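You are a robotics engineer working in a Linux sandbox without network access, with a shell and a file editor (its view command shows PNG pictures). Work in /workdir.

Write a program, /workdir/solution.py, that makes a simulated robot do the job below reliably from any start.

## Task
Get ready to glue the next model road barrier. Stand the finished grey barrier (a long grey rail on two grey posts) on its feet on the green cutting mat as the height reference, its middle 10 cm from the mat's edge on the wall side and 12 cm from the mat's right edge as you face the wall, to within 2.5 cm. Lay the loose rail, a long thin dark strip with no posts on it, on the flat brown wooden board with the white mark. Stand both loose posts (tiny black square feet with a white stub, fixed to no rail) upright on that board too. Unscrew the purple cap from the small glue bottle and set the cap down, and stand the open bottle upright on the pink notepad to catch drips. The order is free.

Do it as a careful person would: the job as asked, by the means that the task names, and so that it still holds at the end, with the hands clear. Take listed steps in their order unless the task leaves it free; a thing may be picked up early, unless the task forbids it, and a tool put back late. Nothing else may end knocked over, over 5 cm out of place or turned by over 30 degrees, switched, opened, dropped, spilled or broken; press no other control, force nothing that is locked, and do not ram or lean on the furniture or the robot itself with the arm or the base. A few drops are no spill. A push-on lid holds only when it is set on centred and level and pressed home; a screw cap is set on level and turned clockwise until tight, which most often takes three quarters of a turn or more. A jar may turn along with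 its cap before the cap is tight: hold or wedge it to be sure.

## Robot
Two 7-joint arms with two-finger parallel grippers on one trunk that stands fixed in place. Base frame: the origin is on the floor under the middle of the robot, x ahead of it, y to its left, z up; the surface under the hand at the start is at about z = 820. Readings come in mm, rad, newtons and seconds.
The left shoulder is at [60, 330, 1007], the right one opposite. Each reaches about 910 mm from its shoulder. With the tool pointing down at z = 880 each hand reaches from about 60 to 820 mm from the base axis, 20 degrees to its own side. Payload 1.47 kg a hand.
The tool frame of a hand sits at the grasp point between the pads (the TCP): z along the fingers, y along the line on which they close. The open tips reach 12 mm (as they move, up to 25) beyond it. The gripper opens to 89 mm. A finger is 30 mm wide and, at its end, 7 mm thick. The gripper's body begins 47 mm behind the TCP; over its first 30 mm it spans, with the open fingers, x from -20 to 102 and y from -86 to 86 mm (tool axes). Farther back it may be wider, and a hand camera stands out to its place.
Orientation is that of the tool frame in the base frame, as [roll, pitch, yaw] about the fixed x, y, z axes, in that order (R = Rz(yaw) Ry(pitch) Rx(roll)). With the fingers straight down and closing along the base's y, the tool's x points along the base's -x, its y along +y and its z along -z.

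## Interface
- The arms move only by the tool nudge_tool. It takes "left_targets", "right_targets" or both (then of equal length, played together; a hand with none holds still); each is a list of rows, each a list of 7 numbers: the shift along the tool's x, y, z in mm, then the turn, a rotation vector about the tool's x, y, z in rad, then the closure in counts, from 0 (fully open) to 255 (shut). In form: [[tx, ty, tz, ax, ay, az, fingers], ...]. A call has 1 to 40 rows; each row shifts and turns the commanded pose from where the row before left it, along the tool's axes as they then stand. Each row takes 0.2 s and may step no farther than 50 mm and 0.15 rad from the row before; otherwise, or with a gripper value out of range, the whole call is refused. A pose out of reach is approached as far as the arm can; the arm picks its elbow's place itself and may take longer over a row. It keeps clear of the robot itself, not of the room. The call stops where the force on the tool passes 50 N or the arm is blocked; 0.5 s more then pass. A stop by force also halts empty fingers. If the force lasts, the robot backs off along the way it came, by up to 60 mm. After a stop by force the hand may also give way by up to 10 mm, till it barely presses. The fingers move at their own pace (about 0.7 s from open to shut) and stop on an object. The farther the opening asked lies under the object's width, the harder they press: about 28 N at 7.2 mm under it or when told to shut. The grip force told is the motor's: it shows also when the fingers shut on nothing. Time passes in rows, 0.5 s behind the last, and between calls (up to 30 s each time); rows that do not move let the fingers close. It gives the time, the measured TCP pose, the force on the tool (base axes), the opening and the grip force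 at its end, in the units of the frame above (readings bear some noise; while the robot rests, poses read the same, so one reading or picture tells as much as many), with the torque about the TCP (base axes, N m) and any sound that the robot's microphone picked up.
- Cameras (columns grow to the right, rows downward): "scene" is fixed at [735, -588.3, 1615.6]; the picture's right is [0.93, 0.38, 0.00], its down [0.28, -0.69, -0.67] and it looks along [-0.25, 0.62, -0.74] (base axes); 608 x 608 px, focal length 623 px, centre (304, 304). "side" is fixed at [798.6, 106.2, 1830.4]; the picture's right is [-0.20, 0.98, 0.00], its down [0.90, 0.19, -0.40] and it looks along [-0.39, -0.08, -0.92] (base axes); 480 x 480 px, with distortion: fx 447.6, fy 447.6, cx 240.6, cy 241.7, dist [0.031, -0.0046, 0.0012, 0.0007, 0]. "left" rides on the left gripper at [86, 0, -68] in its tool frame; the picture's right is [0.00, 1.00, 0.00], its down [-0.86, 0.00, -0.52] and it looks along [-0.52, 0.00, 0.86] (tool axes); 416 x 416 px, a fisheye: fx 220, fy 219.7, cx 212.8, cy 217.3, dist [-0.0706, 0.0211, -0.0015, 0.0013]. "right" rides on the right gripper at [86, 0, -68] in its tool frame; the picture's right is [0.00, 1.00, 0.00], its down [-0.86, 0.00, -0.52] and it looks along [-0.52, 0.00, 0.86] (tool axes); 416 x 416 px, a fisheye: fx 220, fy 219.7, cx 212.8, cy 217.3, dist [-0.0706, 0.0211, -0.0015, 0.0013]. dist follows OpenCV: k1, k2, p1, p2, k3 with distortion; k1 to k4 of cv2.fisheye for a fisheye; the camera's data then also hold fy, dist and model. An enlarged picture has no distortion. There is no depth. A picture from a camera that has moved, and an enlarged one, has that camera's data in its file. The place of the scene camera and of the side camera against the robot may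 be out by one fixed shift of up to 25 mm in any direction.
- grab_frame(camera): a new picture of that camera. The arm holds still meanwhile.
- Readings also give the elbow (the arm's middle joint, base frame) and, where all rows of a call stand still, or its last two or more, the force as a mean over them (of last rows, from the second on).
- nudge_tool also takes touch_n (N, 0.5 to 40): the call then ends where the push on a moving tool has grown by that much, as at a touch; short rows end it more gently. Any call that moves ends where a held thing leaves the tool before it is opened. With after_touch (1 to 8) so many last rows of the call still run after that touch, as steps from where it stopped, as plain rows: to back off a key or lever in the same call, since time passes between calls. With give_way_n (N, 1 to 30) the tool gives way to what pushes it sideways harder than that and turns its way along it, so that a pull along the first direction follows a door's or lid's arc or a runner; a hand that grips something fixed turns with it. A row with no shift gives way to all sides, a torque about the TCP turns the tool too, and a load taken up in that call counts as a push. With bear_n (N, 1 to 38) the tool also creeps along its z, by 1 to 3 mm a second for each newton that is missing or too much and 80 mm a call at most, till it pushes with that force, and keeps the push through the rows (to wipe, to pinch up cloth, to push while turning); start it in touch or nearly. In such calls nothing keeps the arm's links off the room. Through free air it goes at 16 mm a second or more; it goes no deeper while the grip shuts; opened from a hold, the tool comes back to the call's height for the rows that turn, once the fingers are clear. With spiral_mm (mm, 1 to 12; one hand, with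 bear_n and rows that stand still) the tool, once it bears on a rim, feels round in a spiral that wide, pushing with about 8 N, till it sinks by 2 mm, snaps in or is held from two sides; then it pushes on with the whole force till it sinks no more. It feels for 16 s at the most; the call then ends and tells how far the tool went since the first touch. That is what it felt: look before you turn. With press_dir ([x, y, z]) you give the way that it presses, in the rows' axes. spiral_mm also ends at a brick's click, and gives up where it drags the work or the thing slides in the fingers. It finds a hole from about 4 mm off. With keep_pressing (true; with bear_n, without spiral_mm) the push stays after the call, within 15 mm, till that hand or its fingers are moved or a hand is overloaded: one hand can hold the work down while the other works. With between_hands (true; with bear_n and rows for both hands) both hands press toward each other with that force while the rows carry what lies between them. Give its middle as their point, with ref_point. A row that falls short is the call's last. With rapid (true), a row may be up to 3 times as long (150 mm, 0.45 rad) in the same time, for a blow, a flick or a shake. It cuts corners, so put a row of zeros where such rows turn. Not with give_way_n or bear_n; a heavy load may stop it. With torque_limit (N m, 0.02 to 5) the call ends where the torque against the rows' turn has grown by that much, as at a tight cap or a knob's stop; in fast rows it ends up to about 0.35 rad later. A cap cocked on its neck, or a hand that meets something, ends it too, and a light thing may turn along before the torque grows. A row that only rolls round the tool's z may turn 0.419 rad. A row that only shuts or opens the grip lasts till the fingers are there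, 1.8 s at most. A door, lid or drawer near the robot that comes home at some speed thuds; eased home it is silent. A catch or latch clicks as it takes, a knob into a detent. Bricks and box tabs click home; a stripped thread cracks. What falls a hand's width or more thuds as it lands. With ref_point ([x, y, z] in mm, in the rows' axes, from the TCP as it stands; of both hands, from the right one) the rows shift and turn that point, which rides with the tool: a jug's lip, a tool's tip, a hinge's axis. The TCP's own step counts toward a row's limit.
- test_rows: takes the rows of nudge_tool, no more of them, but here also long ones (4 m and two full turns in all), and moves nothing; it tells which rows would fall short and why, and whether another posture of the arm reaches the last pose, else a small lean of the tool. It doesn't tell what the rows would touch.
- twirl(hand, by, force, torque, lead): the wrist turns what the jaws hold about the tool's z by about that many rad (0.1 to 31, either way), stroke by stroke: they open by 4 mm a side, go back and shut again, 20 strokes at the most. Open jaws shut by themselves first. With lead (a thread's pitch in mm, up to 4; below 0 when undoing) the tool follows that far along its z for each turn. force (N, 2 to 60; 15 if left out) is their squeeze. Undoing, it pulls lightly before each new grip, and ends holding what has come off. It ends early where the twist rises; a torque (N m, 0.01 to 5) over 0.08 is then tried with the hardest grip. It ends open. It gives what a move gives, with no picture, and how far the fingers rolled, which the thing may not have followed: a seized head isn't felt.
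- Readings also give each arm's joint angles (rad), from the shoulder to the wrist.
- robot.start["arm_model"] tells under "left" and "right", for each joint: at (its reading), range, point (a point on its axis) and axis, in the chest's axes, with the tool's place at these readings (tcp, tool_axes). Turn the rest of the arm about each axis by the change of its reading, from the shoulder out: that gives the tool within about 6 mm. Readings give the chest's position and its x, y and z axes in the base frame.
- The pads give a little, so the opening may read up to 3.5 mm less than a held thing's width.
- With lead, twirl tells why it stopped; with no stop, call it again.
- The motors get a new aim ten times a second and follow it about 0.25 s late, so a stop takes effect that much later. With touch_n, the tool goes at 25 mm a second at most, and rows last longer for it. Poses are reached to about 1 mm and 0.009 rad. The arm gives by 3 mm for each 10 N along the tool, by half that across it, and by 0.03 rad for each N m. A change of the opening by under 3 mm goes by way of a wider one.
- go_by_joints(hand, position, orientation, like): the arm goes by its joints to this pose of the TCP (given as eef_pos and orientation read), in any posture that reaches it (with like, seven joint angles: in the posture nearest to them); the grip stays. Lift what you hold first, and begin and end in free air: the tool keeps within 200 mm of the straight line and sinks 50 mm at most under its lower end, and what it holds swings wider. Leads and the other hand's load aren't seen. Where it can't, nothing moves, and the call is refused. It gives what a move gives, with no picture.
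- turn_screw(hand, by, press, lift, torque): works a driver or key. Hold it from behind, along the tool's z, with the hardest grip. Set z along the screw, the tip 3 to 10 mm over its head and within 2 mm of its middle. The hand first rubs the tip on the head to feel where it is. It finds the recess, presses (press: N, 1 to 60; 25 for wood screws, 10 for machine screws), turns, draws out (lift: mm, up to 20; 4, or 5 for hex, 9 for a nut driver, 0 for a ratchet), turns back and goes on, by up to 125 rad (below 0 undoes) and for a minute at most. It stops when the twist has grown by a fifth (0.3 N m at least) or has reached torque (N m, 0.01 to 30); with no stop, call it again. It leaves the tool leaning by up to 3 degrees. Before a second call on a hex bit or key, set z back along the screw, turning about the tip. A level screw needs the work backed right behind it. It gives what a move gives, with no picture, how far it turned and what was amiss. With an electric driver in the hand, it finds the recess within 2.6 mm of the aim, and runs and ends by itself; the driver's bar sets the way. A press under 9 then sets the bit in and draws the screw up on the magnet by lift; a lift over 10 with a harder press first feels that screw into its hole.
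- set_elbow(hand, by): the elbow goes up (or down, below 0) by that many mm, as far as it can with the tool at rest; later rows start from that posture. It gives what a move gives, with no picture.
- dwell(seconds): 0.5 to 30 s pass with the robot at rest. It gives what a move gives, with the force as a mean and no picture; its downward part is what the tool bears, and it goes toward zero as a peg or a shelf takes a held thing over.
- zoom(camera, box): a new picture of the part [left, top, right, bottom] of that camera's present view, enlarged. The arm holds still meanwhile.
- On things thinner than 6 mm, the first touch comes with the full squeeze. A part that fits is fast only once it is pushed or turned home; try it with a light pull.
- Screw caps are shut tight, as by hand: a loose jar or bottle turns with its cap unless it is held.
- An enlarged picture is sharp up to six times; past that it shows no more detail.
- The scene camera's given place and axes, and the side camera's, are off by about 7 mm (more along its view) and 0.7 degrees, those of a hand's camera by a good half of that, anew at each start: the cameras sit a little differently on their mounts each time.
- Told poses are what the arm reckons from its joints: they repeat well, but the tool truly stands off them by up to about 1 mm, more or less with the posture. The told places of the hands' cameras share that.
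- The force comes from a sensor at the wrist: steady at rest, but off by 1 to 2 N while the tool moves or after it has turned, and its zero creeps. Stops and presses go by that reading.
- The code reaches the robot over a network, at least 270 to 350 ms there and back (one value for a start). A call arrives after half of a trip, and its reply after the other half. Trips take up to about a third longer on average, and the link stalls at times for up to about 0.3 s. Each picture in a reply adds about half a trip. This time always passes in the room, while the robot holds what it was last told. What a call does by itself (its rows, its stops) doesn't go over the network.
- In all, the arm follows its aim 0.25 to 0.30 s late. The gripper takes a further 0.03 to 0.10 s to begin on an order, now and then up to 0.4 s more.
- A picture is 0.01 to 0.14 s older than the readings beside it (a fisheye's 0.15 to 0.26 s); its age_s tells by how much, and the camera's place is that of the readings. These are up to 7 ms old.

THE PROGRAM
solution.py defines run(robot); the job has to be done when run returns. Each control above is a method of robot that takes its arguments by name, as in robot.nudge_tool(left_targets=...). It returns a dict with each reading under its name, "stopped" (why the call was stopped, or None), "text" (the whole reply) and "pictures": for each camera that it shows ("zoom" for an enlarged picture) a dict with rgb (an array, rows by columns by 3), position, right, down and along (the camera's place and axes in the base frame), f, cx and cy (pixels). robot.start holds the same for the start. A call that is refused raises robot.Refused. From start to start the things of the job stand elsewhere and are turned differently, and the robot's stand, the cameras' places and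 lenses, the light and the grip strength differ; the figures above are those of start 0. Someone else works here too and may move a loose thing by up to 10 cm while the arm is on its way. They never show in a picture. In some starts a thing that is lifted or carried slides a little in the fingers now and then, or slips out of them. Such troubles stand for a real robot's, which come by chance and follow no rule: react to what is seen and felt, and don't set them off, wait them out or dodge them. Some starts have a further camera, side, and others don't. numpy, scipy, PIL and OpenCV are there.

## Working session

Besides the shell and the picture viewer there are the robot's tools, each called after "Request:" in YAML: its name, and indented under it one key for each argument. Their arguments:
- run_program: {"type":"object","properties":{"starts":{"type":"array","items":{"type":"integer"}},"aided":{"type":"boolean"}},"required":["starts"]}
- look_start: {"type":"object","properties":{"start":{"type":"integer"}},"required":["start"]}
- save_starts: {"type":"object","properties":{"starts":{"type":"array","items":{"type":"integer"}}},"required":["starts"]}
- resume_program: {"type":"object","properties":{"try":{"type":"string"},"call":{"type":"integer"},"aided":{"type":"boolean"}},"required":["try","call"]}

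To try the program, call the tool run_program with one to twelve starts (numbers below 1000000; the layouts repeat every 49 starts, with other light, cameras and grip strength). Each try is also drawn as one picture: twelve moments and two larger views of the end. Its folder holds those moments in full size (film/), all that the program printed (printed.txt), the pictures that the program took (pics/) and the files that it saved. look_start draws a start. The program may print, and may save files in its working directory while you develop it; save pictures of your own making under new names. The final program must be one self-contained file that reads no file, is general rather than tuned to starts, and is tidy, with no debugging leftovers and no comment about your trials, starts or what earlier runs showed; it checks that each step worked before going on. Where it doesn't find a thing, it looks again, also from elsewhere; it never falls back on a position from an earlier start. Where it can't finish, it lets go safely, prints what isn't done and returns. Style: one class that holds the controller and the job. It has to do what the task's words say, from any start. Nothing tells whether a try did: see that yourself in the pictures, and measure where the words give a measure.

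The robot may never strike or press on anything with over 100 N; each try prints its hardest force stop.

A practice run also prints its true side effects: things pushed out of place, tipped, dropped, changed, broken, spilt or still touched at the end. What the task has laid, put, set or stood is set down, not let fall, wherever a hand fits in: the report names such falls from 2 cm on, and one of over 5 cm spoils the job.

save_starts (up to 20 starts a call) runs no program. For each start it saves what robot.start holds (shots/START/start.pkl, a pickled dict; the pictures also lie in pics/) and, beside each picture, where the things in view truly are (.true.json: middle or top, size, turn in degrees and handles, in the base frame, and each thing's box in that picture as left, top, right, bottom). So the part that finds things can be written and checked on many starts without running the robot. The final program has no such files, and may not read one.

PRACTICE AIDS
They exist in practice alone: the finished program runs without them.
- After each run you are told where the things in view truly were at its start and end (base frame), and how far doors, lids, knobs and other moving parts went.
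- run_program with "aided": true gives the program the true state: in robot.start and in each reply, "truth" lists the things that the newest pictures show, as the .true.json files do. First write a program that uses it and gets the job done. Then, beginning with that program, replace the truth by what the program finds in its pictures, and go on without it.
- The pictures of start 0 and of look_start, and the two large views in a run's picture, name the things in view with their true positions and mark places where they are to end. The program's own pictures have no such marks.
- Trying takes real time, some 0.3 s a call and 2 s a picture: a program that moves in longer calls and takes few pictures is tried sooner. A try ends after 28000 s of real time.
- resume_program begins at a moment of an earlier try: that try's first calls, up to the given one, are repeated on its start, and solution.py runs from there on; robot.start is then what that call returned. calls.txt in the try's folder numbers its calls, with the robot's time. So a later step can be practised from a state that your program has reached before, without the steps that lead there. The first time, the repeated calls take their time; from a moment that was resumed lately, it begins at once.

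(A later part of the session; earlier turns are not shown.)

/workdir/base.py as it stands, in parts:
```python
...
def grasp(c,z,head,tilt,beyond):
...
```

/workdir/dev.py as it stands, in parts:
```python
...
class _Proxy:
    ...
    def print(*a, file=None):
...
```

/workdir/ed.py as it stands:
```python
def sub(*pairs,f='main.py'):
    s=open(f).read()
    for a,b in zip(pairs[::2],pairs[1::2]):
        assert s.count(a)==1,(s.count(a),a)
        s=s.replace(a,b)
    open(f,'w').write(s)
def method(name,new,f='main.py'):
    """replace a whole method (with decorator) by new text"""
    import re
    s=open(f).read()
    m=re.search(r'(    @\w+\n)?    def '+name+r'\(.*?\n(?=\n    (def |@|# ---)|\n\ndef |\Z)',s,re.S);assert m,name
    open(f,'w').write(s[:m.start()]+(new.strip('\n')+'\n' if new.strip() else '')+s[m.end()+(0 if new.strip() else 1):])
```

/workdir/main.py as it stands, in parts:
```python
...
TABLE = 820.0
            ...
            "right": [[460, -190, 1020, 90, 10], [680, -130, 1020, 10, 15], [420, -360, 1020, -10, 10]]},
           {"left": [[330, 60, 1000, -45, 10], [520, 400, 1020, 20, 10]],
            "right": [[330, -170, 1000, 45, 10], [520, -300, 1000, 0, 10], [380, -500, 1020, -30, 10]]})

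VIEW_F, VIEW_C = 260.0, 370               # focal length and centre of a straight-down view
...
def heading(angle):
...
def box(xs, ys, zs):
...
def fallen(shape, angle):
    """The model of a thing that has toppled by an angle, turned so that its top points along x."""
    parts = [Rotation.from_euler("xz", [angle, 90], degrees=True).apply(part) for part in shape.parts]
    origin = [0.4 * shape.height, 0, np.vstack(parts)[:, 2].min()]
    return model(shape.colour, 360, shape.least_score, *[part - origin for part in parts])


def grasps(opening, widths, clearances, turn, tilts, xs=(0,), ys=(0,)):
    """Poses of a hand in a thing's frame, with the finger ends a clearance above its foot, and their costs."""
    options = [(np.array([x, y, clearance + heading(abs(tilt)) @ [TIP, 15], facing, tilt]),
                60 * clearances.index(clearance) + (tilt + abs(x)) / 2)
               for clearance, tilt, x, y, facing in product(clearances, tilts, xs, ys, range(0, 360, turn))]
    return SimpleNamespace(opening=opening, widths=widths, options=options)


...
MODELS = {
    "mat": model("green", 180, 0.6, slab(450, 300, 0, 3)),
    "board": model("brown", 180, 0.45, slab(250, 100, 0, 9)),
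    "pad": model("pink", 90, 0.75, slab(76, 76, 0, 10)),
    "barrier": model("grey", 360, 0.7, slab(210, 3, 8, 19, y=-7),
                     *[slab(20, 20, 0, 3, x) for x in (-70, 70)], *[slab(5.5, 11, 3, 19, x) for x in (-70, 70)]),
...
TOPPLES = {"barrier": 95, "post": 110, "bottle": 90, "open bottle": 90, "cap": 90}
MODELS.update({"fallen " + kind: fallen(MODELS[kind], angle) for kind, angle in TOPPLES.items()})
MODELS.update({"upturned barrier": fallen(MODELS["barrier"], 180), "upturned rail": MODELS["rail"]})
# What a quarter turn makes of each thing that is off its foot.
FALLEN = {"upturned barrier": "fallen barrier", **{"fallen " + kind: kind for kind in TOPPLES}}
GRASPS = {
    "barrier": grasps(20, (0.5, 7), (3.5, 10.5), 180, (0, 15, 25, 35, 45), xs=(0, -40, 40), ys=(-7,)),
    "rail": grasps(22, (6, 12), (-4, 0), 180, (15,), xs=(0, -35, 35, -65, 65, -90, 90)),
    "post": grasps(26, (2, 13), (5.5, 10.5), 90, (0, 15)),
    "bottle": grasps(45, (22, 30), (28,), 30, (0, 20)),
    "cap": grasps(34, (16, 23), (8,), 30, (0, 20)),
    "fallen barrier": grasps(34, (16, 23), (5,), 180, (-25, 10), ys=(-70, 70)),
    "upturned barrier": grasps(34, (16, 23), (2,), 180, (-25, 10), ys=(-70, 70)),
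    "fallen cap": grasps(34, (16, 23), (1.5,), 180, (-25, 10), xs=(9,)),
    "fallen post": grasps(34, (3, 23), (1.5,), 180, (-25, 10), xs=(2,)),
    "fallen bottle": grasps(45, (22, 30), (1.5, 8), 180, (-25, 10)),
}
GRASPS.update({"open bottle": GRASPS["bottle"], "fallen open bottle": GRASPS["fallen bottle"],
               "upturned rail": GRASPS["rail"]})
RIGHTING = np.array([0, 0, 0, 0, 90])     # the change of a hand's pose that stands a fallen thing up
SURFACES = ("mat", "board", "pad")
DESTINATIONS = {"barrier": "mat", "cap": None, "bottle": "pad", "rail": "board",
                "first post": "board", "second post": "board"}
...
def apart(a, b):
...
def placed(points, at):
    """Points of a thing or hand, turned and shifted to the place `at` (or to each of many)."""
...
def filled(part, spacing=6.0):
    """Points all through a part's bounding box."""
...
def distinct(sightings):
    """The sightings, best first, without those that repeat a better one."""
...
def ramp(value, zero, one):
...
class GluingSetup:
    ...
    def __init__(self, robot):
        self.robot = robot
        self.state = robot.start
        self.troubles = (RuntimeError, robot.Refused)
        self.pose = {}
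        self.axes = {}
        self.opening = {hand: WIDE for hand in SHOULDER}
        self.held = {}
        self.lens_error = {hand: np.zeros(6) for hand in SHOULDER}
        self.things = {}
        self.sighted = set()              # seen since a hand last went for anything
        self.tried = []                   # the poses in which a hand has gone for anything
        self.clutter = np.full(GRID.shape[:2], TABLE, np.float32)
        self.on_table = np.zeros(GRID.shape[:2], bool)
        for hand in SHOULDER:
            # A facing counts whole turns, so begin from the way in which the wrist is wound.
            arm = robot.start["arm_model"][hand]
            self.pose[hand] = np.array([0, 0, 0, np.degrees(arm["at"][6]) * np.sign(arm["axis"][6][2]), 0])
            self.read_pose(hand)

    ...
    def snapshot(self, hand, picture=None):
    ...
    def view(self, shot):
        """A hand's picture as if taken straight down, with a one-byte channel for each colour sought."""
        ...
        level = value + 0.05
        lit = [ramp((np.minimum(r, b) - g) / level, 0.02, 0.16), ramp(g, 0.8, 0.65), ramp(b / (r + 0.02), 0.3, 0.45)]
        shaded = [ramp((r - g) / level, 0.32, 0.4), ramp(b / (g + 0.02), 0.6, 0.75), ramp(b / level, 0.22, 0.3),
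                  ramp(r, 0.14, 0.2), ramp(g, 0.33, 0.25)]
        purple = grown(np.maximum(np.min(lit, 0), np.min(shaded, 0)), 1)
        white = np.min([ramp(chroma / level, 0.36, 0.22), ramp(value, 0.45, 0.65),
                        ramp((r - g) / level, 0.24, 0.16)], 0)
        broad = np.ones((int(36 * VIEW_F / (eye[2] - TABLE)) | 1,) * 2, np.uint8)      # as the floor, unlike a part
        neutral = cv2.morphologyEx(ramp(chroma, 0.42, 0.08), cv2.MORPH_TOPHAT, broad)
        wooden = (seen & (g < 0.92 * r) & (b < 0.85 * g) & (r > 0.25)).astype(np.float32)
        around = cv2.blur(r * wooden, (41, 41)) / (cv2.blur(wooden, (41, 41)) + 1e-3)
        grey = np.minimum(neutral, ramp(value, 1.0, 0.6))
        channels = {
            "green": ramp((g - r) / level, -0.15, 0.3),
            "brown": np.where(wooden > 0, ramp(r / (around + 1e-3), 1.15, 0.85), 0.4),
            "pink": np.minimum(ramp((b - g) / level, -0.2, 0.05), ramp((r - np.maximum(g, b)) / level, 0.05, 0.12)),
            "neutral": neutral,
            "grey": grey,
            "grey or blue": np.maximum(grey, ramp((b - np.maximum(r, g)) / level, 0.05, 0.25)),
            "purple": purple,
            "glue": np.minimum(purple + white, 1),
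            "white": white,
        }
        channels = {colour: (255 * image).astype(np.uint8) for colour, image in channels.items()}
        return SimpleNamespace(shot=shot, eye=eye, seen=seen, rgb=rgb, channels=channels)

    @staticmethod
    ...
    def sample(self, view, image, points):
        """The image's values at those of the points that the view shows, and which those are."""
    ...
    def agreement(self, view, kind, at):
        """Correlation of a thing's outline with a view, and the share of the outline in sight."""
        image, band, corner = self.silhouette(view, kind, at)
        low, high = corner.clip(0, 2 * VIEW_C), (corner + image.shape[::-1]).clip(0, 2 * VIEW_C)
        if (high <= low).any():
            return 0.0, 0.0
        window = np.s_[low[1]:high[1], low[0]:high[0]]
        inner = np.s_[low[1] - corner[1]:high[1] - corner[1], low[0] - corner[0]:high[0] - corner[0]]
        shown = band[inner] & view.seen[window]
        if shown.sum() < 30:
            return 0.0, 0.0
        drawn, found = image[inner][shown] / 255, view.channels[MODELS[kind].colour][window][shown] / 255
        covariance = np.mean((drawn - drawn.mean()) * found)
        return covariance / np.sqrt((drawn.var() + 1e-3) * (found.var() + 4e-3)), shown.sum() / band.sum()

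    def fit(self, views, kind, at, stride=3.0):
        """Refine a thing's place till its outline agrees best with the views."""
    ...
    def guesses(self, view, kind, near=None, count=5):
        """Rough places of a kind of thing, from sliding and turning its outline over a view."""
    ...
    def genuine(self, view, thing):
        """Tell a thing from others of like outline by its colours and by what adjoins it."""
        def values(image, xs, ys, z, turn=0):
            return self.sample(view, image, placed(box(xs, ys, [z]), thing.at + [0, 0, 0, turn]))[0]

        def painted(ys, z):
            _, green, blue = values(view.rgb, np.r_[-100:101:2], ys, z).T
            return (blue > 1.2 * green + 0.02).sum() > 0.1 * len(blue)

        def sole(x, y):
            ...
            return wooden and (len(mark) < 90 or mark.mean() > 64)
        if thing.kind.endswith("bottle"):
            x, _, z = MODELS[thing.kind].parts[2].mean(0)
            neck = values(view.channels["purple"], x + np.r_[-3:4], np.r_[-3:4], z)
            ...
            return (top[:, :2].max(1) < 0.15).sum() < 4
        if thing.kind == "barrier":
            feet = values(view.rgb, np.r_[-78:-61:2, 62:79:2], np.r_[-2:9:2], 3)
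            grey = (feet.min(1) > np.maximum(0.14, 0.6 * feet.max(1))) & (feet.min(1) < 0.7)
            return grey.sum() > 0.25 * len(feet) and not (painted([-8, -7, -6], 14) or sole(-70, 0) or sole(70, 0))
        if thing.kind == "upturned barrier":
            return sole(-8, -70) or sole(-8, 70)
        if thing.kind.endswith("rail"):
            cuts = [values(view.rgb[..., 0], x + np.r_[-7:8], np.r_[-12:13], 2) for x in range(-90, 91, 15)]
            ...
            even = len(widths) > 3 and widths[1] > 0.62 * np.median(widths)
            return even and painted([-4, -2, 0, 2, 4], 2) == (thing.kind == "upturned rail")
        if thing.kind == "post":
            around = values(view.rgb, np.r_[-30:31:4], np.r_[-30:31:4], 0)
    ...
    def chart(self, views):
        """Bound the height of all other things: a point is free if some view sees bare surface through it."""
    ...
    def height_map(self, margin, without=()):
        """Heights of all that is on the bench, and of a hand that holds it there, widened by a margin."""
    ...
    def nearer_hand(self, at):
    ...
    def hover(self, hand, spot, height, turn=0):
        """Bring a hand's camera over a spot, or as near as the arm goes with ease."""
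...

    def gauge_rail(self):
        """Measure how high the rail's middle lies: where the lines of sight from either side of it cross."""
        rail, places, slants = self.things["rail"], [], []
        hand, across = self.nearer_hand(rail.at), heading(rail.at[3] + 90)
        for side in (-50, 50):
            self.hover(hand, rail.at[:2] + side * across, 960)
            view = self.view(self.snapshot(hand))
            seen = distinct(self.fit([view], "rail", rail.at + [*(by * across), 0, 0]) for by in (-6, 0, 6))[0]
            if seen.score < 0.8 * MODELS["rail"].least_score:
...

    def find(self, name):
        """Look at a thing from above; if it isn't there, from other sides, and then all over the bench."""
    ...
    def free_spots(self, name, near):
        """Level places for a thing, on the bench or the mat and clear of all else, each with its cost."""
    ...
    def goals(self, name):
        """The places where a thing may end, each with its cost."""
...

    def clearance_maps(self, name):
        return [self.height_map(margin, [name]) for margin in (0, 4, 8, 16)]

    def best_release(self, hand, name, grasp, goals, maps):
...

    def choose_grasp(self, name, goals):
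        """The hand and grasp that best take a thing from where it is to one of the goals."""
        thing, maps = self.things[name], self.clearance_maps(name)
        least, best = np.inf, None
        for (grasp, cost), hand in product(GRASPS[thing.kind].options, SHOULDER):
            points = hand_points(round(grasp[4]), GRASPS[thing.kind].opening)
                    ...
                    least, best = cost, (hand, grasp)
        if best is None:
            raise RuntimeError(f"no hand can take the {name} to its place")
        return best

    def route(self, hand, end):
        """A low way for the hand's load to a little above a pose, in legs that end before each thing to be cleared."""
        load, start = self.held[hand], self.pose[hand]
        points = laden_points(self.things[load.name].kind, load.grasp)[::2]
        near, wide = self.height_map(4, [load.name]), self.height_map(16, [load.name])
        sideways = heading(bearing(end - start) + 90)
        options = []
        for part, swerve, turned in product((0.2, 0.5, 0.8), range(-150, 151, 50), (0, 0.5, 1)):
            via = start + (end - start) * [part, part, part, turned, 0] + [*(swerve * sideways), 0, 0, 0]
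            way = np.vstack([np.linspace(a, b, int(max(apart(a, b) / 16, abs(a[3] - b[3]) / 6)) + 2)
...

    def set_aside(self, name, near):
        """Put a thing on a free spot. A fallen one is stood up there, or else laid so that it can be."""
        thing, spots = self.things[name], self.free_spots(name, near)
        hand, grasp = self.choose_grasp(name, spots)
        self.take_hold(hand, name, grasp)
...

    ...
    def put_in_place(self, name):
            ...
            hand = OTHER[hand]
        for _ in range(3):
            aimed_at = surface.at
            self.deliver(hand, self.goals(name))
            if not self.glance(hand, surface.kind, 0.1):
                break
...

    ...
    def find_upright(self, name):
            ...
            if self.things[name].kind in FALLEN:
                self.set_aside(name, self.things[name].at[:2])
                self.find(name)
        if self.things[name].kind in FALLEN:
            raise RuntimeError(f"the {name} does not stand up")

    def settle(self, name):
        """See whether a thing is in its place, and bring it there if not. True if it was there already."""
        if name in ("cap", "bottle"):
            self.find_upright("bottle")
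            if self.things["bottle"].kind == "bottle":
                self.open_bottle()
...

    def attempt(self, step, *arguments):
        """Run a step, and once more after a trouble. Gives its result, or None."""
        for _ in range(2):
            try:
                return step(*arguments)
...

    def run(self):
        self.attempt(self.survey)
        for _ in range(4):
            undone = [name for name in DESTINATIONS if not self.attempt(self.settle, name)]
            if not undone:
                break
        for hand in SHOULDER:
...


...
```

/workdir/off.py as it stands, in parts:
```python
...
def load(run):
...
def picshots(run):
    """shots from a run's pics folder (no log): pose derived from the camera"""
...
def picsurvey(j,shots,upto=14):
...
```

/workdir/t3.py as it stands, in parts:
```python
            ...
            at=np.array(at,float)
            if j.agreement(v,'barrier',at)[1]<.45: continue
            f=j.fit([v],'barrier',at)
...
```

```bash
cd /workdir && cat > t5.py <<'E'
import pickle,glob,os
seen={}
for r in sorted(glob.glob('runs/0*/log.pkl')):
    s=int(r.split('start')[1].split('/')[0])%49
    if s in seen: continue
    L=pickle.load(open(r,'rb'))
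    try: o=L[0][2]
    except: continue
    if 'left' not in o.get('pictures',{}): continue
    T={}
    for t in o.get('truth',[]): T.setdefault(t['name'],[]).append((*[int(x) for x in t['centre'][:2]],int(t.get('yaw') or 0)))
    seen[s]=T
for s in sorted(seen):
    T=seen[s];print(s,*[T.get(k) for k in('cutting mat','grey model barrier','diorama base board','sticky notes','barrier post','super glue bottle')])
E
python3 t5.py | tr -d '[],'
```

```text
0 (715 0 -90) (323 -227 -90) (490 50 -90) (460 -316 -84) (386 95 98) (391 -20 118) (480 -160 -90)
1 (815 0 -90) (431 -81 -90) (570 59 78) (596 -437 -94) (426 56 -65) (470 0 -90) (580 -160 -90)
2 (715 0 -90) (364 -155 -90) (490 50 -90) (460 -260 -168) (314 82 -95) (315 -52 -125) (480 -160 -90)
3 (715 50 -90) (317 -162 -90) (490 100 -90) (412 -349 -34) (328 97 -12) (396 46 -155) (480 -110 -90)
4 (715 0 -90) (360 -166 -90) (490 50 -90) (402 -477 12) (319 88 -137) (412 -79 -57) (480 -160 -90)
5 (765 0 -90) (463 -285 -90) (540 50 -90) (394 -399 -166) (422 52 166) (352 -59 -123) (530 -160 -90)
6 (765 50 -90) (471 -257 -90) (540 100 -90) (546 -330 -122) (458 132 35) (381 48 -124) (530 -110 -90)
7 (815 0 -90) (496 -215 -90) (597 98 97) (546 -440 -15) (491 68 -39) (421 11 123) (580 -160 -90)
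8 (765 0 -90) (486 -206 -90) (531 78 -104) (466 -451 -56) (354 59 94) (384 -11 172) (530 -160 -90)
9 (815 0 -90) (640 -243 -90) (590 50 -90) (469 -377 -62) (450 105 -38) (480 -59 19) (580 -160 -90)
10 (765 0 -90) (378 -275 -90) (521 101 -93) (565 -498 -84) (365 22 25) (378 -68 37) (530 -160 -90)
11 (815 0 -90) (475 -139 -90) (570 75 98) (471 -399 151) (425 47 -146) (544 -104 -68) (580 -160 -90)
12 (715 -50 -90) (396 -287 -90) (490 0 -90) (401 -455 16) (314 43 -98) (411 -105 -72) (480 -210 -90)
13 (765 0 -90) (462 -88 -90) (540 50 -90) (491 -272 -19) (390 76 75) (369 -52 70) (530 -160 -90)
14 (815 0 -90) (469 -167 -90) (553 10 -89) (488 -397 -78) (411 95 58) (411 -77 55) (580 -160 -90)
15 (815 50 -90) (517 -75 -90) (590 100 -90) (545 -250 -110) (461 111 114) (432 -39 159) (580 -110 -90)
16 (715 50 -90) (410 -130 -90) (490 100 -90) (435 -429 64) (324 146 -42) (321 24 -146) (480 -110 -90)
17 (765 50 -90) (371 -123 -90) (540 100 -90) (552 -213 98) (385 129 -110) (462 1 -146) (530 -110 -90)
18 (815 0 -90) (501 -140 -90) (588 104 85) (587 -329 -132) (478 97 -2) (402 15 164) (580 -160 -90)
19 (815 -50 -90) (433 -300 -90) (596 21 90) (536 -469 -2) (513 -16 -41) (434 -58 65) (580 -210 -90)
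20 (665 100 -90) (304 -140 -90) (393 121 -96) (386 -369 127) (269 169 177) (297 19 -34) (430 -60 -90)
21 (815 0 -90) (425 -154 -90) (601 111 91) (571 -241 139) (426 84 9) (499 -66 -30) (580 -160 -90)
22 (715 0 -90) (377 -290 -90) (490 50 -90) (461 -515 45) (352 31 -24) (342 -38 -23) (480 -160 -90)
23 (765 0 -90) (422 -259 -90) (553 68 90) (544 -451 -12) (395 53 -60) (360 -53 -58) (530 -160 -90)
24 (765 50 -90) (404 -125 -90) (532 123 93) (456 -383 47) (379 146 -169) (451 75 43) (530 -110 -90)
25 (715 -50 -90) (324 -88 -90) (490 0 -90) (430 -398 170) (353 54 -139) (377 -38 62) (480 -210 -90)
26 (815 0 -90) (461 -295 -90) (605 0 -88) (578 -489 94) (521 78 61) (483 -46 143) (580 -160 -90)
27 (765 0 -90) (406 -228 -90) (505 6 -87) (462 -484 -83) (399 57 -91) (590 3 27) (530 -160 -90)
28 (765 0 -90) (456 -142 -90) (540 50 -90) (544 -355 175) (415 105 -125) (460 -4 4) (530 -160 -90)
29 (715 50 -90) (305 -253 -90) (490 100 -90) (379 -202 119) (406 85 101) (398 -37 60) (480 -110 -90)
30 (765 50 -90) (378 -11 -90) (541 60 -86) (439 -451 -46) (396 151 -48) (450 86 -20) (530 -110 -90)
```

```bash
cd /workdir && python3 - <<'E'
from ed import *
sub('''        neutral = cv2.morphologyEx(ramp(chroma, 0.42, 0.08), cv2.MORPH_TOPHAT, broad)
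''','''        dull = ramp(chroma, 0.42, 0.08)
        backdrop = cv2.morphologyEx(dull, cv2.MORPH_OPEN, broad)
        neutral = dull - backdrop
''',
'''        return SimpleNamespace(shot=shot, eye=eye, seen=seen, rgb=rgb, channels=channels)
''','''        floor = (backdrop > 0.55) & (r > 0.8 * g) & (b > 0.55 * r - 0.05)
        return SimpleNamespace(shot=shot, eye=eye, seen=seen, floor=floor, rgb=rgb, channels=channels)
''',
'''        shown = band[inner] & view.seen[window]
''','''        shown = band[inner] & view.seen[window]
        if MODELS[kind].colour == "grey":
            shown &= ~view.floor[window]
''',
'''            return self.sample(view, image, placed(box(xs, ys, [z]), thing.at + [0, 0, 0, turn]))[0]

        def painted(ys, z):
            _, green, blue = values(view.rgb, np.r_[-100:101:2], ys, z).T
            return (blue > 1.2 * green + 0.02).sum() > 0.1 * len(blue)
''','''            return self.sample(view, image, placed(box(xs, ys, [z]), thing.at + [0, 0, 0, turn]))[0]

        def colours(*parts):
            points = np.vstack([filled(MODELS[thing.kind].parts[part], 2) for part in parts])
            return self.sample(view, view.rgb, placed(points, thing.at))[0]
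''',
'''        if thing.kind == "barrier":
            feet = values(view.rgb, np.r_[-78:-61:2, 62:79:2], np.r_[-2:9:2], 3)
            grey = (feet.min(1) > np.maximum(0.14, 0.6 * feet.max(1))) & (feet.min(1) < 0.7)
            return grey.sum() > 0.25 * len(feet) and not (painted([-8, -7, -6], 14) or sole(-70, 0) or sole(70, 0))
        if thing.kind == "upturned barrier":
            return sole(-8, -70) or sole(-8, 70)
''','''        if thing.kind.endswith("barrier"):
            # The other barriers are blue or rusty, or have white posts that outshine their rail.
            rail, posts = colours(0), colours(3, 4)
            red, _, blue = rail.sum(0) / max(len(rail), 1)
            if not 0.4 * red < blue < 1.25 * red or posts.min(1).max(initial=0) > 2.3 * red:
                return False
        if thing.kind == "barrier":
            return not (sole(-70, 0) or sole(70, 0))
        if thing.kind == "upturned barrier":
            return sole(-8, -70) or sole(-8, 70)
''',
'''            return even and painted([-4, -2, 0, 2, 4], 2) == (thing.kind == "upturned rail")
''','''            _, green, blue = values(view.rgb, np.r_[-100:101:2], np.r_[-4:5:2], 2).T
            painted = (blue > 1.2 * green + 0.02).sum() > 0.1 * len(blue)
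            return even and painted == (thing.kind == "upturned rail")
''',
'''MODELS.update({"upturned barrier": fallen(MODELS["barrier"], 180), "upturned rail": MODELS["rail"]})
# What a quarter turn makes of each thing that is off its foot.
FALLEN = {"upturned barrier": "fallen barrier", **{"fallen " + kind: kind for kind in TOPPLES}}
''','''MODELS.update({"upturned barrier": fallen(MODELS["barrier"], 180), "face-up barrier": fallen(MODELS["barrier"], 255),
               "upturned rail": MODELS["rail"]})
# What a quarter turn makes of each thing that is off its foot.
FALLEN = {"face-up barrier": "upturned barrier", "upturned barrier": "fallen barrier",
          **{"fallen " + kind: kind for kind in TOPPLES}}
''',
'''           {"left": [[330, 60, 1000, -45, 10], [520, 400, 1020, 20, 10]],
            "right": [[330, -170, 1000, 45, 10], [520, -300, 1000, 0, 10], [380, -500, 1020, -30, 10]]})
''','''           {"left": [[270, 60, 1020, -80, 10], [520, 400, 1020, 20, 10]],
            "right": [[260, -200, 1020, 80, 10], [270, -380, 1020, 80, 10], [520, -300, 1000, 0, 10],
                      [380, -500, 1020, -30, 10]]})
''')
E
python3 -c "
import main as M,numpy as np
np.set_printoptions(precision=1,suppress=True)
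for p in M.MODELS['face-up barrier'].parts: print(np.unique(p[:,[0,2]].round(1),axis=0).tolist())
"
cp my/bar0.pkl my/bar0_old.pkl; cp my/bar1.pkl my/bar1_old.pkl
export OMP_NUM_THREADS=1 OPENBLAS_NUM_THREADS=1; sed -i 's/\[1\]<.45: continue/[1]<.2: continue/' t3.py; (python3 t3.py 0 | tail -1) & (python3 t3.py 1 | tail -1); wait
cat > t4.py <<'E'
from off import *
R=pickle.load(open('my/bar0.pkl','rb'))+pickle.load(open('my/bar1.pkl','rb'))
O={(r['run'],r['n'],r['lab']):r for r in pickle.load(open('my/bar0_old.pkl','rb'))+pickle.load(open('my/bar1_old.pkl','rb'))}
for lab,mat in(('grey',0),('grey',1),('glued',1),('blue',0),('rust',0)):
    A=[r for r in R if r['lab']==lab and (r['at'][2]>821)==mat];S=[r for r in A if r['score']>.6 and r['share']>.45]
    print(lab,mat,len(A),len(S),sum(bool(r['gen']) for r in S))
for r in R:
    o=O.get((r['run'],r['n'],r['lab']))
    if o and r['lab']=='grey' and (o['share']-r['share']>.12 or not r['gen']): print(r['run'],r['n'],r['at'],r['eye'],'score %.2f>%.2f share %.2f>%.2f'%(o['score'],r['score'],o['share'],r['share']),r['gen'])
E
python3 t4.py
```

```text
[[-28.2, 13.7], [-27.4, 10.8], [-17.5, 16.6], [-16.8, 13.7]]
[[-13.1, 19.3], [-10.2, 20.1], [-7.9, 0.0], [-5.0, 0.8]]
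[[-13.1, 19.3], [-10.2, 20.1], [-7.9, 0.0], [-5.0, 0.8]]
[[-27.4, 10.8], [-24.5, 0.2], [-11.9, 15.0], [-9.1, 4.3]]
[[-27.4, 10.8], [-24.5, 0.2], [-11.9, 15.0], [-9.1, 4.3]]
runs/005_start13 772
runs/005_start1 839
grey 0 588 506 506
grey 1 131 65 65
glued 1 543 361 0
blue 0 280 22 0
rust 0 69 13 0
runs/018_start27 10 [ 411.4 -227.9  820.   -90.4] [ 460.  -118.4 1115.5] score 0.15>0.15 share 1.00>1.00 False
runs/017_start98 5 [ 300.2 -234.9  820.  -101.6] [ 678.3   98.4 1121.9] score 0.36>0.63 share 0.69>0.22 True
runs/015_start50 7 [434.5 -77.8 820.  -90. ] [ 488.   252.6 1115.9] score 0.09>0.09 share 0.81>0.81 False
runs/014_start17 5 [ 357.7 -126.3  820.   -89.3] [ 678.8   97.2 1122.5] score 0.23>0.73 share 0.70>0.25 True
runs/012_start3 5 [ 311.1 -159.   820.   -88.1] [ 678.5  100.3 1122. ] score 0.35>0.62 share 0.55>0.23 True
runs/011_start0 5 [ 321.5 -222.6  820.   -90.4] [ 677.6   99.6 1121.7] score 0.40>0.69 share 0.71>0.31 True
runs/031_start29 5 [ 296.7 -258.1  820.   -89.8] [ 677.7  100.3 1122.2] score 0.26>0.76 share 0.64>0.23 False
runs/031_start29 10 [ 300.2 -258.1  820.   -91.8] [ 460.  -118.1 1115.5] score 0.45>0.81 share 0.58>0.20 True
runs/031_start29 14 [ 294.4 -249.8  820.   -87.9] [ 489.6 -372.  1115.7] score 0.42>0.77 share 0.60>0.18 True
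runs/031_start29 17 [ 299.4 -252.6  820.   -91.2] [ 380.8   16.1 1094.3] score 0.46>0.81 share 0.60>0.23 True
runs/031_start29 22 [ 302.7 -252.9  820.   -90. ] [ 386.5 -117.5 1098.1] score 0.51>0.86 share 0.84>0.33 True
runs/031_start29 24 [ 300.3 -252.6  820.   -91. ] [ 596.4 -302.3 1097.9] score 0.35>0.59 share 0.65>0.24 True
runs/031_start29 34 [ 301.2 -250.6  820.   -91.5] [ 677.3  103.6 1120.1] score 0.28>0.76 share 0.51>0.19 False
runs/031_start29 39 [ 300.6 -252.6  820.   -91. ] [ 461.7 -113.1 1118.1] score 0.46>0.83 share 0.61>0.22 True
runs/031_start29 43 [ 298.9 -252.7  820.   -88.3] [ 494.1 -375.4 1118. ] score 0.43>0.74 share 0.61>0.20 True
runs/019_start17 5 [ 357.8 -127.6  820.   -89.5] [ 679.2   96.6 1121.9] score 0.24>0.73 share 0.67>0.25 True
runs/017_start66 5 [ 366.5 -119.2  820.   -89.6] [ 679.2   99.5 1122.4] score 0.41>0.67 share 0.63>0.24 True
runs/015_start60 14 [ 476.3 -139.1  820.   -89.5] [ 490.5 -371.9 1115.2] score 0.13>0.13 share 1.00>1.00 False
runs/015_start52 5 [ 304.8 -167.8  820.   -89.7] [ 678.3   97.2 1120.9] score 0.31>0.68 share 0.59>0.23 True
runs/015_start49 5 [ 325.5 -241.4  820.   -90.8] [ 678.3   95.9 1121.9] score 0.32>0.27 share 0.74>0.62 True
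```

```bash
cd /workdir && cat > t2.py <<'E'
from off import *
j,shots=picshots('runs/030_start28')
j.things,j.lens_error,j.clutter,j.on_table=pickle.load(open('my/b28.pkl','rb'))
V={s.n:j.view(s) for s in shots if s.n in(37,41,169,171,190)}
for vs in([37],[41],[169],[171],[190],[41,171],[190,169]):
    print(vs,V[vs[0]].eye)
    for kind,y in(('fallen barrier',21),('face-up barrier',201),('barrier',111),('upturned barrier',201)):
        F=[j.fit([V[n] for n in vs],kind,[470,-50,z,y]) for z in(820,824,828,832)]
        print('   ',kind,[round(f.score,2) for f in F],F[0].at,j.genuine(V[vs[0]],F[0]))
j2,shots=picshots('runs/030_start30');picsurvey(j2,shots);j=j2
V={s.n:j.view(s) for s in shots if s.n in(38,42)}
for vs in([38],[42],[38,42]):
    print(vs,V[vs[0]].eye)
    for kind in('fallen barrier','face-up barrier','barrier','upturned barrier'):
        D=[j.fit([V[38]],kind,g) for g in j.guesses(V[38],kind,np.array([590,10,820,0.]))];D=M.distinct(D)[0]
        F=[j.fit([V[n] for n in vs],kind,[*D.at[:2],z,D.at[3]]) for z in(820,824,828,832)]
        print('   ',kind,[round(f.score,2) for f in F],F[0].at,j.genuine(V[vs[0]],F[0]))
E
python3 t2.py | sed 's/np.float64//g'
```

```text
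[37] [ 501.7  -37.9 1068.7]
    fallen barrier [(0.85), (0.85), (0.85), (0.84)] [475.2 -48.2 820.   20.7] True
    face-up barrier [(0.86), (0.84), (0.82), (0.79)] [460.2 -53.9 820.  200.6] True
    barrier [(0.62), (0.62), (0.61), (0.6)] [476.1 -50.2 820.  110.7] True
    upturned barrier [(0.54), (0.53), (0.5), (0.48)] [468.8 -49.9 820.  200.5] False
[41] [ 416.5 -143.  1005.7]
    fallen barrier [(0.68), (0.69), (0.7), (0.7)] [477.6 -47.8 820.   21. ] True
    face-up barrier [(-0.09), (-0.09), (-0.09), (0.02)] [475.7 -48.9 820.  200.8] True
    barrier [(0.81), (0.82), (0.82), (0.79)] [470.5 -49.9 820.  111. ] True
    upturned barrier [(0.64), (0.65), (0.64), (0.63)] [467.2 -52.3 820.  201.3] False
[169] [ 483.2  -48.4 1067.4]
    fallen barrier [(0.84), (0.85), (0.85), (0.84)] [476.  -48.5 820.   20.9] True
    face-up barrier [(0.87), (0.85), (0.82), (0.79)] [460.1 -53.5 820.  200.8] True
    barrier [(0.56), (0.56), (0.56), (0.55)] [476.  -47.9 820.  110.6] True
    upturned barrier [(0.56), (0.54), (0.52), (0.5)] [469.1 -49.9 820.  200.6] False
[171] [586.1 -85.  973.5]
    fallen barrier [(0.67), (0.67), (0.66), (0.66)] [471.3 -51.  820.   19.7] True
    face-up barrier [(0.81), (0.77), (0.72), (0.69)] [460.7 -54.4 820.  200.7] True
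    barrier [(0.69), (0.68), (0.66), (0.63)] [475.1 -49.9 820.  110.5] True
    upturned barrier [(0.53), (0.53), (0.52), (0.51)] [464.8 -53.5 820.  199.6] False
[190] [ 425.3  -93.9 1068.6]
    fallen barrier [(0.73), (0.75), (0.76), (0.76)] [478.6 -46.1 820.   20.6] True
    face-up barrier [(0.82), (0.81), (0.78), (0.11)] [460.  -53.3 820.  200.5] True
    barrier [(0.69), (0.69), (0.69), (0.67)] [475.5 -47.3 820.  110.5] True
    upturned barrier [(0.66), (0.65), (0.63), (0.61)] [468.3 -50.9 820.  200.9] False
[41, 171] [ 416.5 -143.  1005.7]
    fallen barrier [(0.52), (0.64), (0.66), (0.52)] [476.5 -49.2 820.   20.8] True
    face-up barrier [(0.65), (0.43), (0.25), (0.29)] [457.9 -54.8 820.  201. ] True
    barrier [(0.65), (0.45), (0.31), (0.35)] [471.4 -49.2 820.  111.1] True
    upturned barrier [(0.54), (0.57), (0.46), (0.3)] [466.5 -52.5 820.  200.5] False
[190, 169] [ 425.3  -93.9 1068.6]
    fallen barrier [(0.72), (0.77), (0.8), (0.8)] [477.4 -49.2 820.   20.8] True
    face-up barrier [(0.85), (0.81), (0.76), (0.68)] [460.  -53.4 820.  200.6] True
    barrier [(0.62), (0.62), (0.59), (0.55)] [475.7 -47.5 820.  110.6] True
    upturned barrier [(0.6), (0.58), (0.55), (0.5)] [468.9 -50.9 820.  200.7] False
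[38] [ 613.     5.4 1049.4]
    fallen barrier [(0.85), (0.87), (0.88), (0.87)] [593.9  -0.  820.  151.4] True
    face-up barrier [(0.85), (0.84), (0.82), (0.79)] [611.   -6.3 820.  331.3] True
    barrier [(0.54), (0.55), (0.57), (0.57)] [595.7   2.3 820.  241.4] True
    upturned barrier [(0.59), (0.59), (0.61), (0.59)] [602.2  -1.1 820.  331.5] False
[42] [550.2 100.5 978.3]
    fallen barrier [(0.8), (0.85), (0.87), (0.85)] [598.    1.4 820.  151.8] True
    face-up barrier [(0.74), (0.73), (0.7), (0.67)] [608.5  -2.7 820.  331.9] True
    barrier [(0.69), (0.71), (0.69), (0.68)] [593.8   3.2 820.  241.9] True
    upturned barrier [(0.79), (0.8), (0.79), (0.76)] [605.3  -0.2 820.  331.5] False
[38, 42] [ 613.     5.4 1049.4]
    fallen barrier [(0.75), (0.85), (0.84), (0.71)] [596.9   2.8 820.  151.3] True
    face-up barrier [(0.68), (0.57), (0.44), (0.3)] [610.1  -4.3 820.  331.7] True
    barrier [(0.59), (0.49), (0.37), (0.25)] [595.2   3.4 820.  241.7] True
    upturned barrier [(0.65), (0.69), (0.64), (0.48)] [604.   -0.8 820.  331.4] False
```

```bash
cd /workdir && python3 - <<'E'
from ed import *
sub('''    """The model of a thing that has toppled by an angle, turned so that its top points along x."""
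    parts = [Rotation.from_euler("xz", [angle, 90], degrees=True).apply(part) for part in shape.parts]
    origin = [0.4 * shape.height, 0, np.vstack(parts)[:, 2].min()]
''','''    """The model of a thing that has toppled by an angle, turned so that it fell toward x."""
    parts = [Rotation.from_euler("xz", [angle, 90], degrees=True).apply(part) for part in shape.parts]
    origin = [0.4 * shape.height * np.sin(np.radians(angle)), 0, np.vstack(parts)[:, 2].min()]
''',
'''def grasps(opening, widths, clearances, turn, tilts, xs=(0,), ys=(0,)):
''','''def all_round(step, *tilts):
    """Pairs of a hand's facing and tilt, the facings `step` apart."""
    return [(facing, tilt) for tilt in tilts for facing in range(0, 360, step)]


def grasps(opening, widths, clearances, aims, xs=(0,), ys=(0,)):
''',
'''               for clearance, tilt, x, y, facing in product(clearances, tilts, xs, ys, range(0, 360, turn))]
''','''               for clearance, x, y, (facing, tilt) in product(clearances, xs, ys, aims)]
''',
'''    "barrier": grasps(20, (0.5, 7), (3.5, 10.5), 180, (0, 15, 25, 35, 45), xs=(0, -40, 40), ys=(-7,)),
    "rail": grasps(22, (6, 12), (-4, 0), 180, (15,), xs=(0, -35, 35, -65, 65, -90, 90)),
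    "post": grasps(26, (2, 13), (5.5, 10.5), 90, (0, 15)),
    "bottle": grasps(45, (22, 30), (28,), 30, (0, 20)),
    "cap": grasps(34, (16, 23), (8,), 30, (0, 20)),
    "fallen barrier": grasps(34, (16, 23), (5,), 180, (-25, 10), ys=(-70, 70)),
    "upturned barrier": grasps(34, (16, 23), (2,), 180, (-25, 10), ys=(-70, 70)),
    "fallen cap": grasps(34, (16, 23), (1.5,), 180, (-25, 10), xs=(9,)),
    "fallen post": grasps(34, (3, 23), (1.5,), 180, (-25, 10), xs=(2,)),
    "fallen bottle": grasps(45, (22, 30), (1.5, 8), 180, (-25, 10)),
''','''    "barrier": grasps(20, (0.5, 7), (3.5, 10.5), all_round(180, 0, 15, 25, 35, 45), xs=(0, -40, 40), ys=(-7,)),
    "rail": grasps(22, (6, 12), (-4, 0), all_round(180, 15), xs=(0, -35, 35, -65, 65, -90, 90)),
    "post": grasps(26, (2, 13), (5.5, 10.5), all_round(90, 0, 15)),
    "bottle": grasps(45, (22, 30), (28,), all_round(30, 0, 20)),
    "cap": grasps(34, (16, 23), (8,), all_round(30, 0, 20)),
    "fallen barrier": grasps(34, (16, 23), (5,), all_round(180, -25, 10), ys=(-70, 70)),
    "upturned barrier": grasps(34, (16, 23), (2,), all_round(180, -25, 10), xs=(8,), ys=(-70, 70)),
    "face-up barrier": grasps(34, (16, 23), (4,), [(0, -25), (180, 25)], xs=(14,), ys=(-70, 70)),
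    "fallen cap": grasps(34, (16, 23), (1.5,), all_round(180, -25, 10), xs=(9,)),
    "fallen post": grasps(34, (3, 23), (1.5,), all_round(180, -25, 10), xs=(2,)),
    "fallen bottle": grasps(45, (22, 30), (1.5, 8), all_round(180, -25, 10)),
''',
'''            return sole(-8, -70) or sole(-8, 70)
''','''            return sole(0, -70) or sole(0, 70)
''',
'''        self.tried = []                   # the poses in which a hand has gone for anything
''','''        self.tried = []                   # the poses in which a hand has gone for anything
        self.in_the_way = None            # a thing to be set aside before the next step
''',
'''    def gauge_rail(self):
        """Measure how high the rail's middle lies: where the lines of sight from either side of it cross."""
        rail, places, slants = self.things["rail"], [], []
        hand, across = self.nearer_hand(rail.at), heading(rail.at[3] + 90)
        for side in (-50, 50):
            self.hover(hand, rail.at[:2] + side * across, 960)
            view = self.view(self.snapshot(hand))
''','''    def flanking_views(self, at, offset):
        """Views of a place from either side."""
        hand = self.nearer_hand(at)
        for spot in (at[:2] - offset, at[:2] + offset):
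            self.hover(hand, spot, 960)
            yield self.view(self.snapshot(hand))

    def gauge_barrier(self):
        """Tell on which side the toppled barrier lies, and how high; from straight above it all looks alike."""
        barrier = self.things["barrier"]
        x, y, _, yaw = barrier.at
        views = list(self.flanking_views(barrier.at, 70 * heading(yaw)))
        seen = distinct(self.fit(views, kind, [x, y, TABLE + z, yaw + turn])
                        for kind, turn, z in product(ON_ITS_SIDE, (0, 180), range(0, 16, 3)))[0]
        barrier.kind, barrier.at = seen.kind, seen.at

    def gauge_rail(self):
        """Measure how high the rail's middle lies: where the lines of sight from either side of it cross."""
        rail, places, slants = self.things["rail"], [], []
        across = heading(rail.at[3] + 90)
        for view in self.flanking_views(rail.at, 50 * across):
''',
'''RIGHTING = np''','''ON_ITS_SIDE = ("fallen barrier", "face-up barrier")
RIGHTING = np''',
'''    def clearance_maps(self, name):
        return [self.height_map(margin, [name]) for margin in (0, 4, 8, 16)]
''','''    def clearance_maps(self, *without):
        return [self.height_map(margin, without) for margin in (0, 4, 8, 16)]
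''',
'''    def choose_grasp(self, name, goals):
        """The hand and grasp that best take a thing from where it is to one of the goals."""
        thing, maps = self.things[name], self.clearance_maps(name)
        least, best = np.inf, None
''','''    def best_grasp(self, name, goals, maps):
        """The hand and grasp that best take a thing from where it is to one of the goals, if any do."""
        thing, least, best = self.things[name], np.inf, None
''',
'''        if best is None:
            raise RuntimeError(f"no hand can take the {name} to its place")
        return best
''','''        return best

    def choose_grasp(self, name, goals):
        """The best hand and grasp. Where there is none, note which other thing is to blame."""
        best = self.best_grasp(name, goals, self.clearance_maps(name))
        if not best:
            self.in_the_way = next((other for other in reversed(DESTINATIONS)
                                    if self.best_grasp(name, goals, self.clearance_maps(name, other))), None)
            raise RuntimeError(f"no hand can take the {name} to its place")
        return best
''',
'''    def set_aside(self, name, near):
        """Put a thing on a free spot. A fallen one is stood up there, or else laid so that it can be."""
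        thing, spots = self.things[name], self.free_spots(name, near)
''','''    def set_aside(self, name, near=None):
        """Put a thing on a free spot. A fallen one is stood up there, or else laid so that it can be."""
        thing = self.things[name]
        if thing.kind in ON_ITS_SIDE:
            self.gauge_barrier()
        spots = self.free_spots(name, near or thing.at[:2])
''',
'''        for _ in range(3):
            if self.things[name].kind in FALLEN:
                self.set_aside(name, self.things[name].at[:2])
''','''        for _ in range(4):
            if self.things[name].kind in FALLEN:
                self.set_aside(name)
''',
'''            self.set_aside(name, self.things[name].at[:2])
        self.find_upright(name)
''','''            self.set_aside(name)
        self.find_upright(name)
''',
'''        if name in ("cap", "bottle"):
            self.find_upright("bottle")
''','''        if self.in_the_way:
            obstacle, self.in_the_way = self.in_the_way, None
            self.find(obstacle)
            self.set_aside(obstacle)
            self.find(obstacle)
        if name in ("cap", "bottle"):
            self.find_upright("bottle")
''',
'''        """Run a step, and once more after a trouble. Gives its result, or None."""
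        for _ in range(2):
''','''        """Run a step, and anew after a trouble. Gives its result, or None."""
        for _ in range(3):
''')
E
awk 'length>120' main.py; cat drop.py; ls *.py
```

```text
_rng = np.random.default_rng(); _left = dict(DROPS)
_carry = GluingSetup.carry
def _dropping(self, hand, end):
    load = self.held[hand]; thing = self.things[load.name]
    if _left.get(load.name, 0) <= 0 or not -5 < load.grasp[4] < 50: return _carry(self, hand, end)
    _left[load.name] -= 1
    way = np.vstack(self.route(hand, end)); load.lifted = True
    if MODE == 'topple' and load.name not in ('barrier', 'rail') or load.name == 'cap' and _rng.random() < .5:
        H = self.height_map(10, [load.name]); opts = []
        for spot, cost in self.free_spots(load.name, thing.at[:2])[:60]:
            for f in range(-120, 121, 15):
                p = np.r_[spot[:2], spot[2] + max(load.grasp[2], 24), bearing(spot[:3] - SHOULDER[hand]) + f, 60]
                if self.reaches(hand, p) and self.reaches(hand, raised(p, 40) * [1, 1, 1, 1, 0]) and abs(f) < 80 and lift_needed(hand_points(60, 45), p, H) < 0: opts.append(p)
        p = opts[_rng.integers(len(opts))]
        _carry(self, hand, np.r_[p[:4], load.grasp[4]])
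        self.move(hand, raised(p, 12)); self.feel_down(hand, p[2] - 12)
        self.grip(hand, GRASPS[thing.kind].opening); self.move(hand, raised(p, 60))
        raise RuntimeError(f"test topple {load.name}")
    n = int(_rng.integers(1, max(2, len(way) - 3)))
    if MODE != 'any' and load.name != 'cap':
        g = [self.ground(load_place(load.grasp, p)) for p in way]; e = np.flatnonzero(np.diff(g))
        if len(e): n = max(1, e[0] + int(_rng.integers(0, 2)))
    self.move(hand, way[0], step=8)
    real = self.closure; count = [0]
    def closure(h):
        count[0] += 1
        return 255 - 2.87 * GRASPS[thing.kind].opening if count[0] >= n else real(h)
    self.closure = closure
    try: self.move(hand, *way[1:n + 4])
    finally: del self.closure
    thing.at = load_place(load.grasp, self.pose[hand])
    self.opening[hand] = GRASPS[thing.kind].opening
    raise RuntimeError(f"test drop {load.name}")
GluingSetup.carry = _dropping
base.py
c1.py
d1.py
dev.py
drop.py
e1.py
e2.py
e3.py
e4.py
e5.py
e6.py
e7.py
e8.py
e9.py
ed.py
el.py
f1.py
g.py
g2.py
h.py
kin.py
main.py
mkres.py
mont.py
o1.py
o2.py
off.py
p1.py
p2.py
p3.py
p4.py
p5.py
p6.py
p7.py
p8.py
q.py
solution.py
st1.py
t1.py
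t2.py
t3.py
t4.py
t5.py
t6.py
t7.py
t8.py
tab.py
u1.py
u2.py
u3.py
v.py
v2.py
v3.py
v4.py
v5.py
w.py
```

```bash
cd /workdir && sed -n 22,38p runs/030_start28/calls.txt | tr '\n' ';' && mkdir -p my/fake28 && python3 - <<'E'
import pickle,numpy as np
things,le,cl,ot=pickle.load(open('my/b28.pkl','rb'))
things['barrier'].at=np.array([500,-40,820,290.])
L0=pickle.load(open('runs/031_start28/log.pkl','rb'))[0][2]
pickle.dump([('start',{},{'arm_model':L0['arm_model']}),('g',{},{'belief':pickle.dumps((things,{},le,None,None))})],open('my/fake28/log.pkl','wb'))
pickle.dump((cl,ot),open('my/fake28/chart.pkl','wb'))
E
(cat main.py; python3 mkres.py my/fake28 1; cat dev.py) > solution.py
```

```text
22 69.0 s nudge_tool;23 70.8 s nudge_tool;24 73.5 s nudge_tool;25 74.9 s nudge_tool;26 76.3 s nudge_tool;27 77.6 s nudge_tool;28 78.6 s nudge_tool;29 80.4 s nudge_tool;30 81.6 s nudge_tool;31 83.0 s nudge_tool;32 84.5 s nudge_tool;33 87.9 s nudge_tool;34 92.5 s nudge_tool;35 92.8 s grab_frame;36 95.8 s nudge_tool;37 96.1 s grab_frame;38 100.2 s nudge_tool;
```

Request:
resume_program:
  try: "030_start28"
  call: 33
  aided: true

```text
start 28: the program ran to its end; ended at 580 s after 227 calls; force stops 0; side effects: none; picture: runs/032_start28/film.png
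truly, at the start (base frame, mm): grey model barrier middle [456.0, -142.0, 829.0], turned -90.0 degrees; cutting mat middle [765.0, 0.0, 821.0], turned -90.0 degrees; barrier rail middle [430.0, 280.0, 852.0], turned -90.0 degrees; diorama base board middle [540.0, 50.0, 824.0], turned -90.0 degrees; super glue bottle middle [530.0, -160.0, 862.0], turned -90.0 degrees; sticky notes middle [544.0, -355.0, 825.0], turned 175.0 degrees; barrier post middle [415.0, 105.0, 829.0], turned -125.0 degrees; barrier post middle [460.0, -4.0, 829.0], turned 4.0 degrees; super glue cap middle [530.0, -160.0, 892.0], turned -90.0 degrees; sanding block middle [430.0, 280.0, 835.0], turned 0.0 degrees; pigment dish middle [650.0, -290.0, 826.0], turned -90.0 degrees; brown paint dish middle [740.0, -290.0, 826.0], turned -90.0 degrees
truly, at the end (base frame, mm): grey model barrier middle [816.0, -101.0, 832.0], turned 21.0 degrees; cutting mat middle [765.0, 0.0, 821.0], turned -90.0 degrees; barrier rail middle [514.0, 53.0, 831.0], turned -89.0 degrees; diorama base board middle [540.0, 50.0, 824.0], turned -90.0 degrees; super glue bottle middle [547.0, -354.0, 872.0], turned -94.0 degrees; sticky notes middle [544.0, -355.0, 825.0], turned 175.0 degrees; barrier post middle [560.0, 130.0, 838.0], turned -119.0 degrees; barrier post middle [561.0, -31.0, 838.0], turned 29.0 degrees; sanding block middle [431.0, 280.0, 835.0], turned 0.0 degrees; rusty model barrier middle [650.0, 460.0, 829.0], turned -90.0 degrees; primer spray button middle [680.0, -585.0, 972.0], slid to -0.0 (shut 0.0, open 3.0); pigment dish middle [650.0, -290.0, 826.0], turned -90.0 degrees; scouring sponge middle [680.0, -480.0, 836.0]; super glue cap middle [450.0, -109.0, 836.0], turned -111.0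 degrees; primer can middle [680.0, -585.0, 891.0], turned -90.0 degrees; black pigment brush middle [730.0, -395.0, 825.0], turned 0.0 degrees
truly, parts that move: primer spray button slides from 0 (shut) to 3 (open) mm: -0 at the start, -0 to -0 on the way, -0 at the end; height gauge head slides from 0 (shut) to 95 (open) mm: 60 at the start, 60 to 60 on the way, 60 at the end
Trouble: stopped in row 12 (left hand): the held thing left the tool; the commanded pose is now the measured one
Everything is in its place.
```

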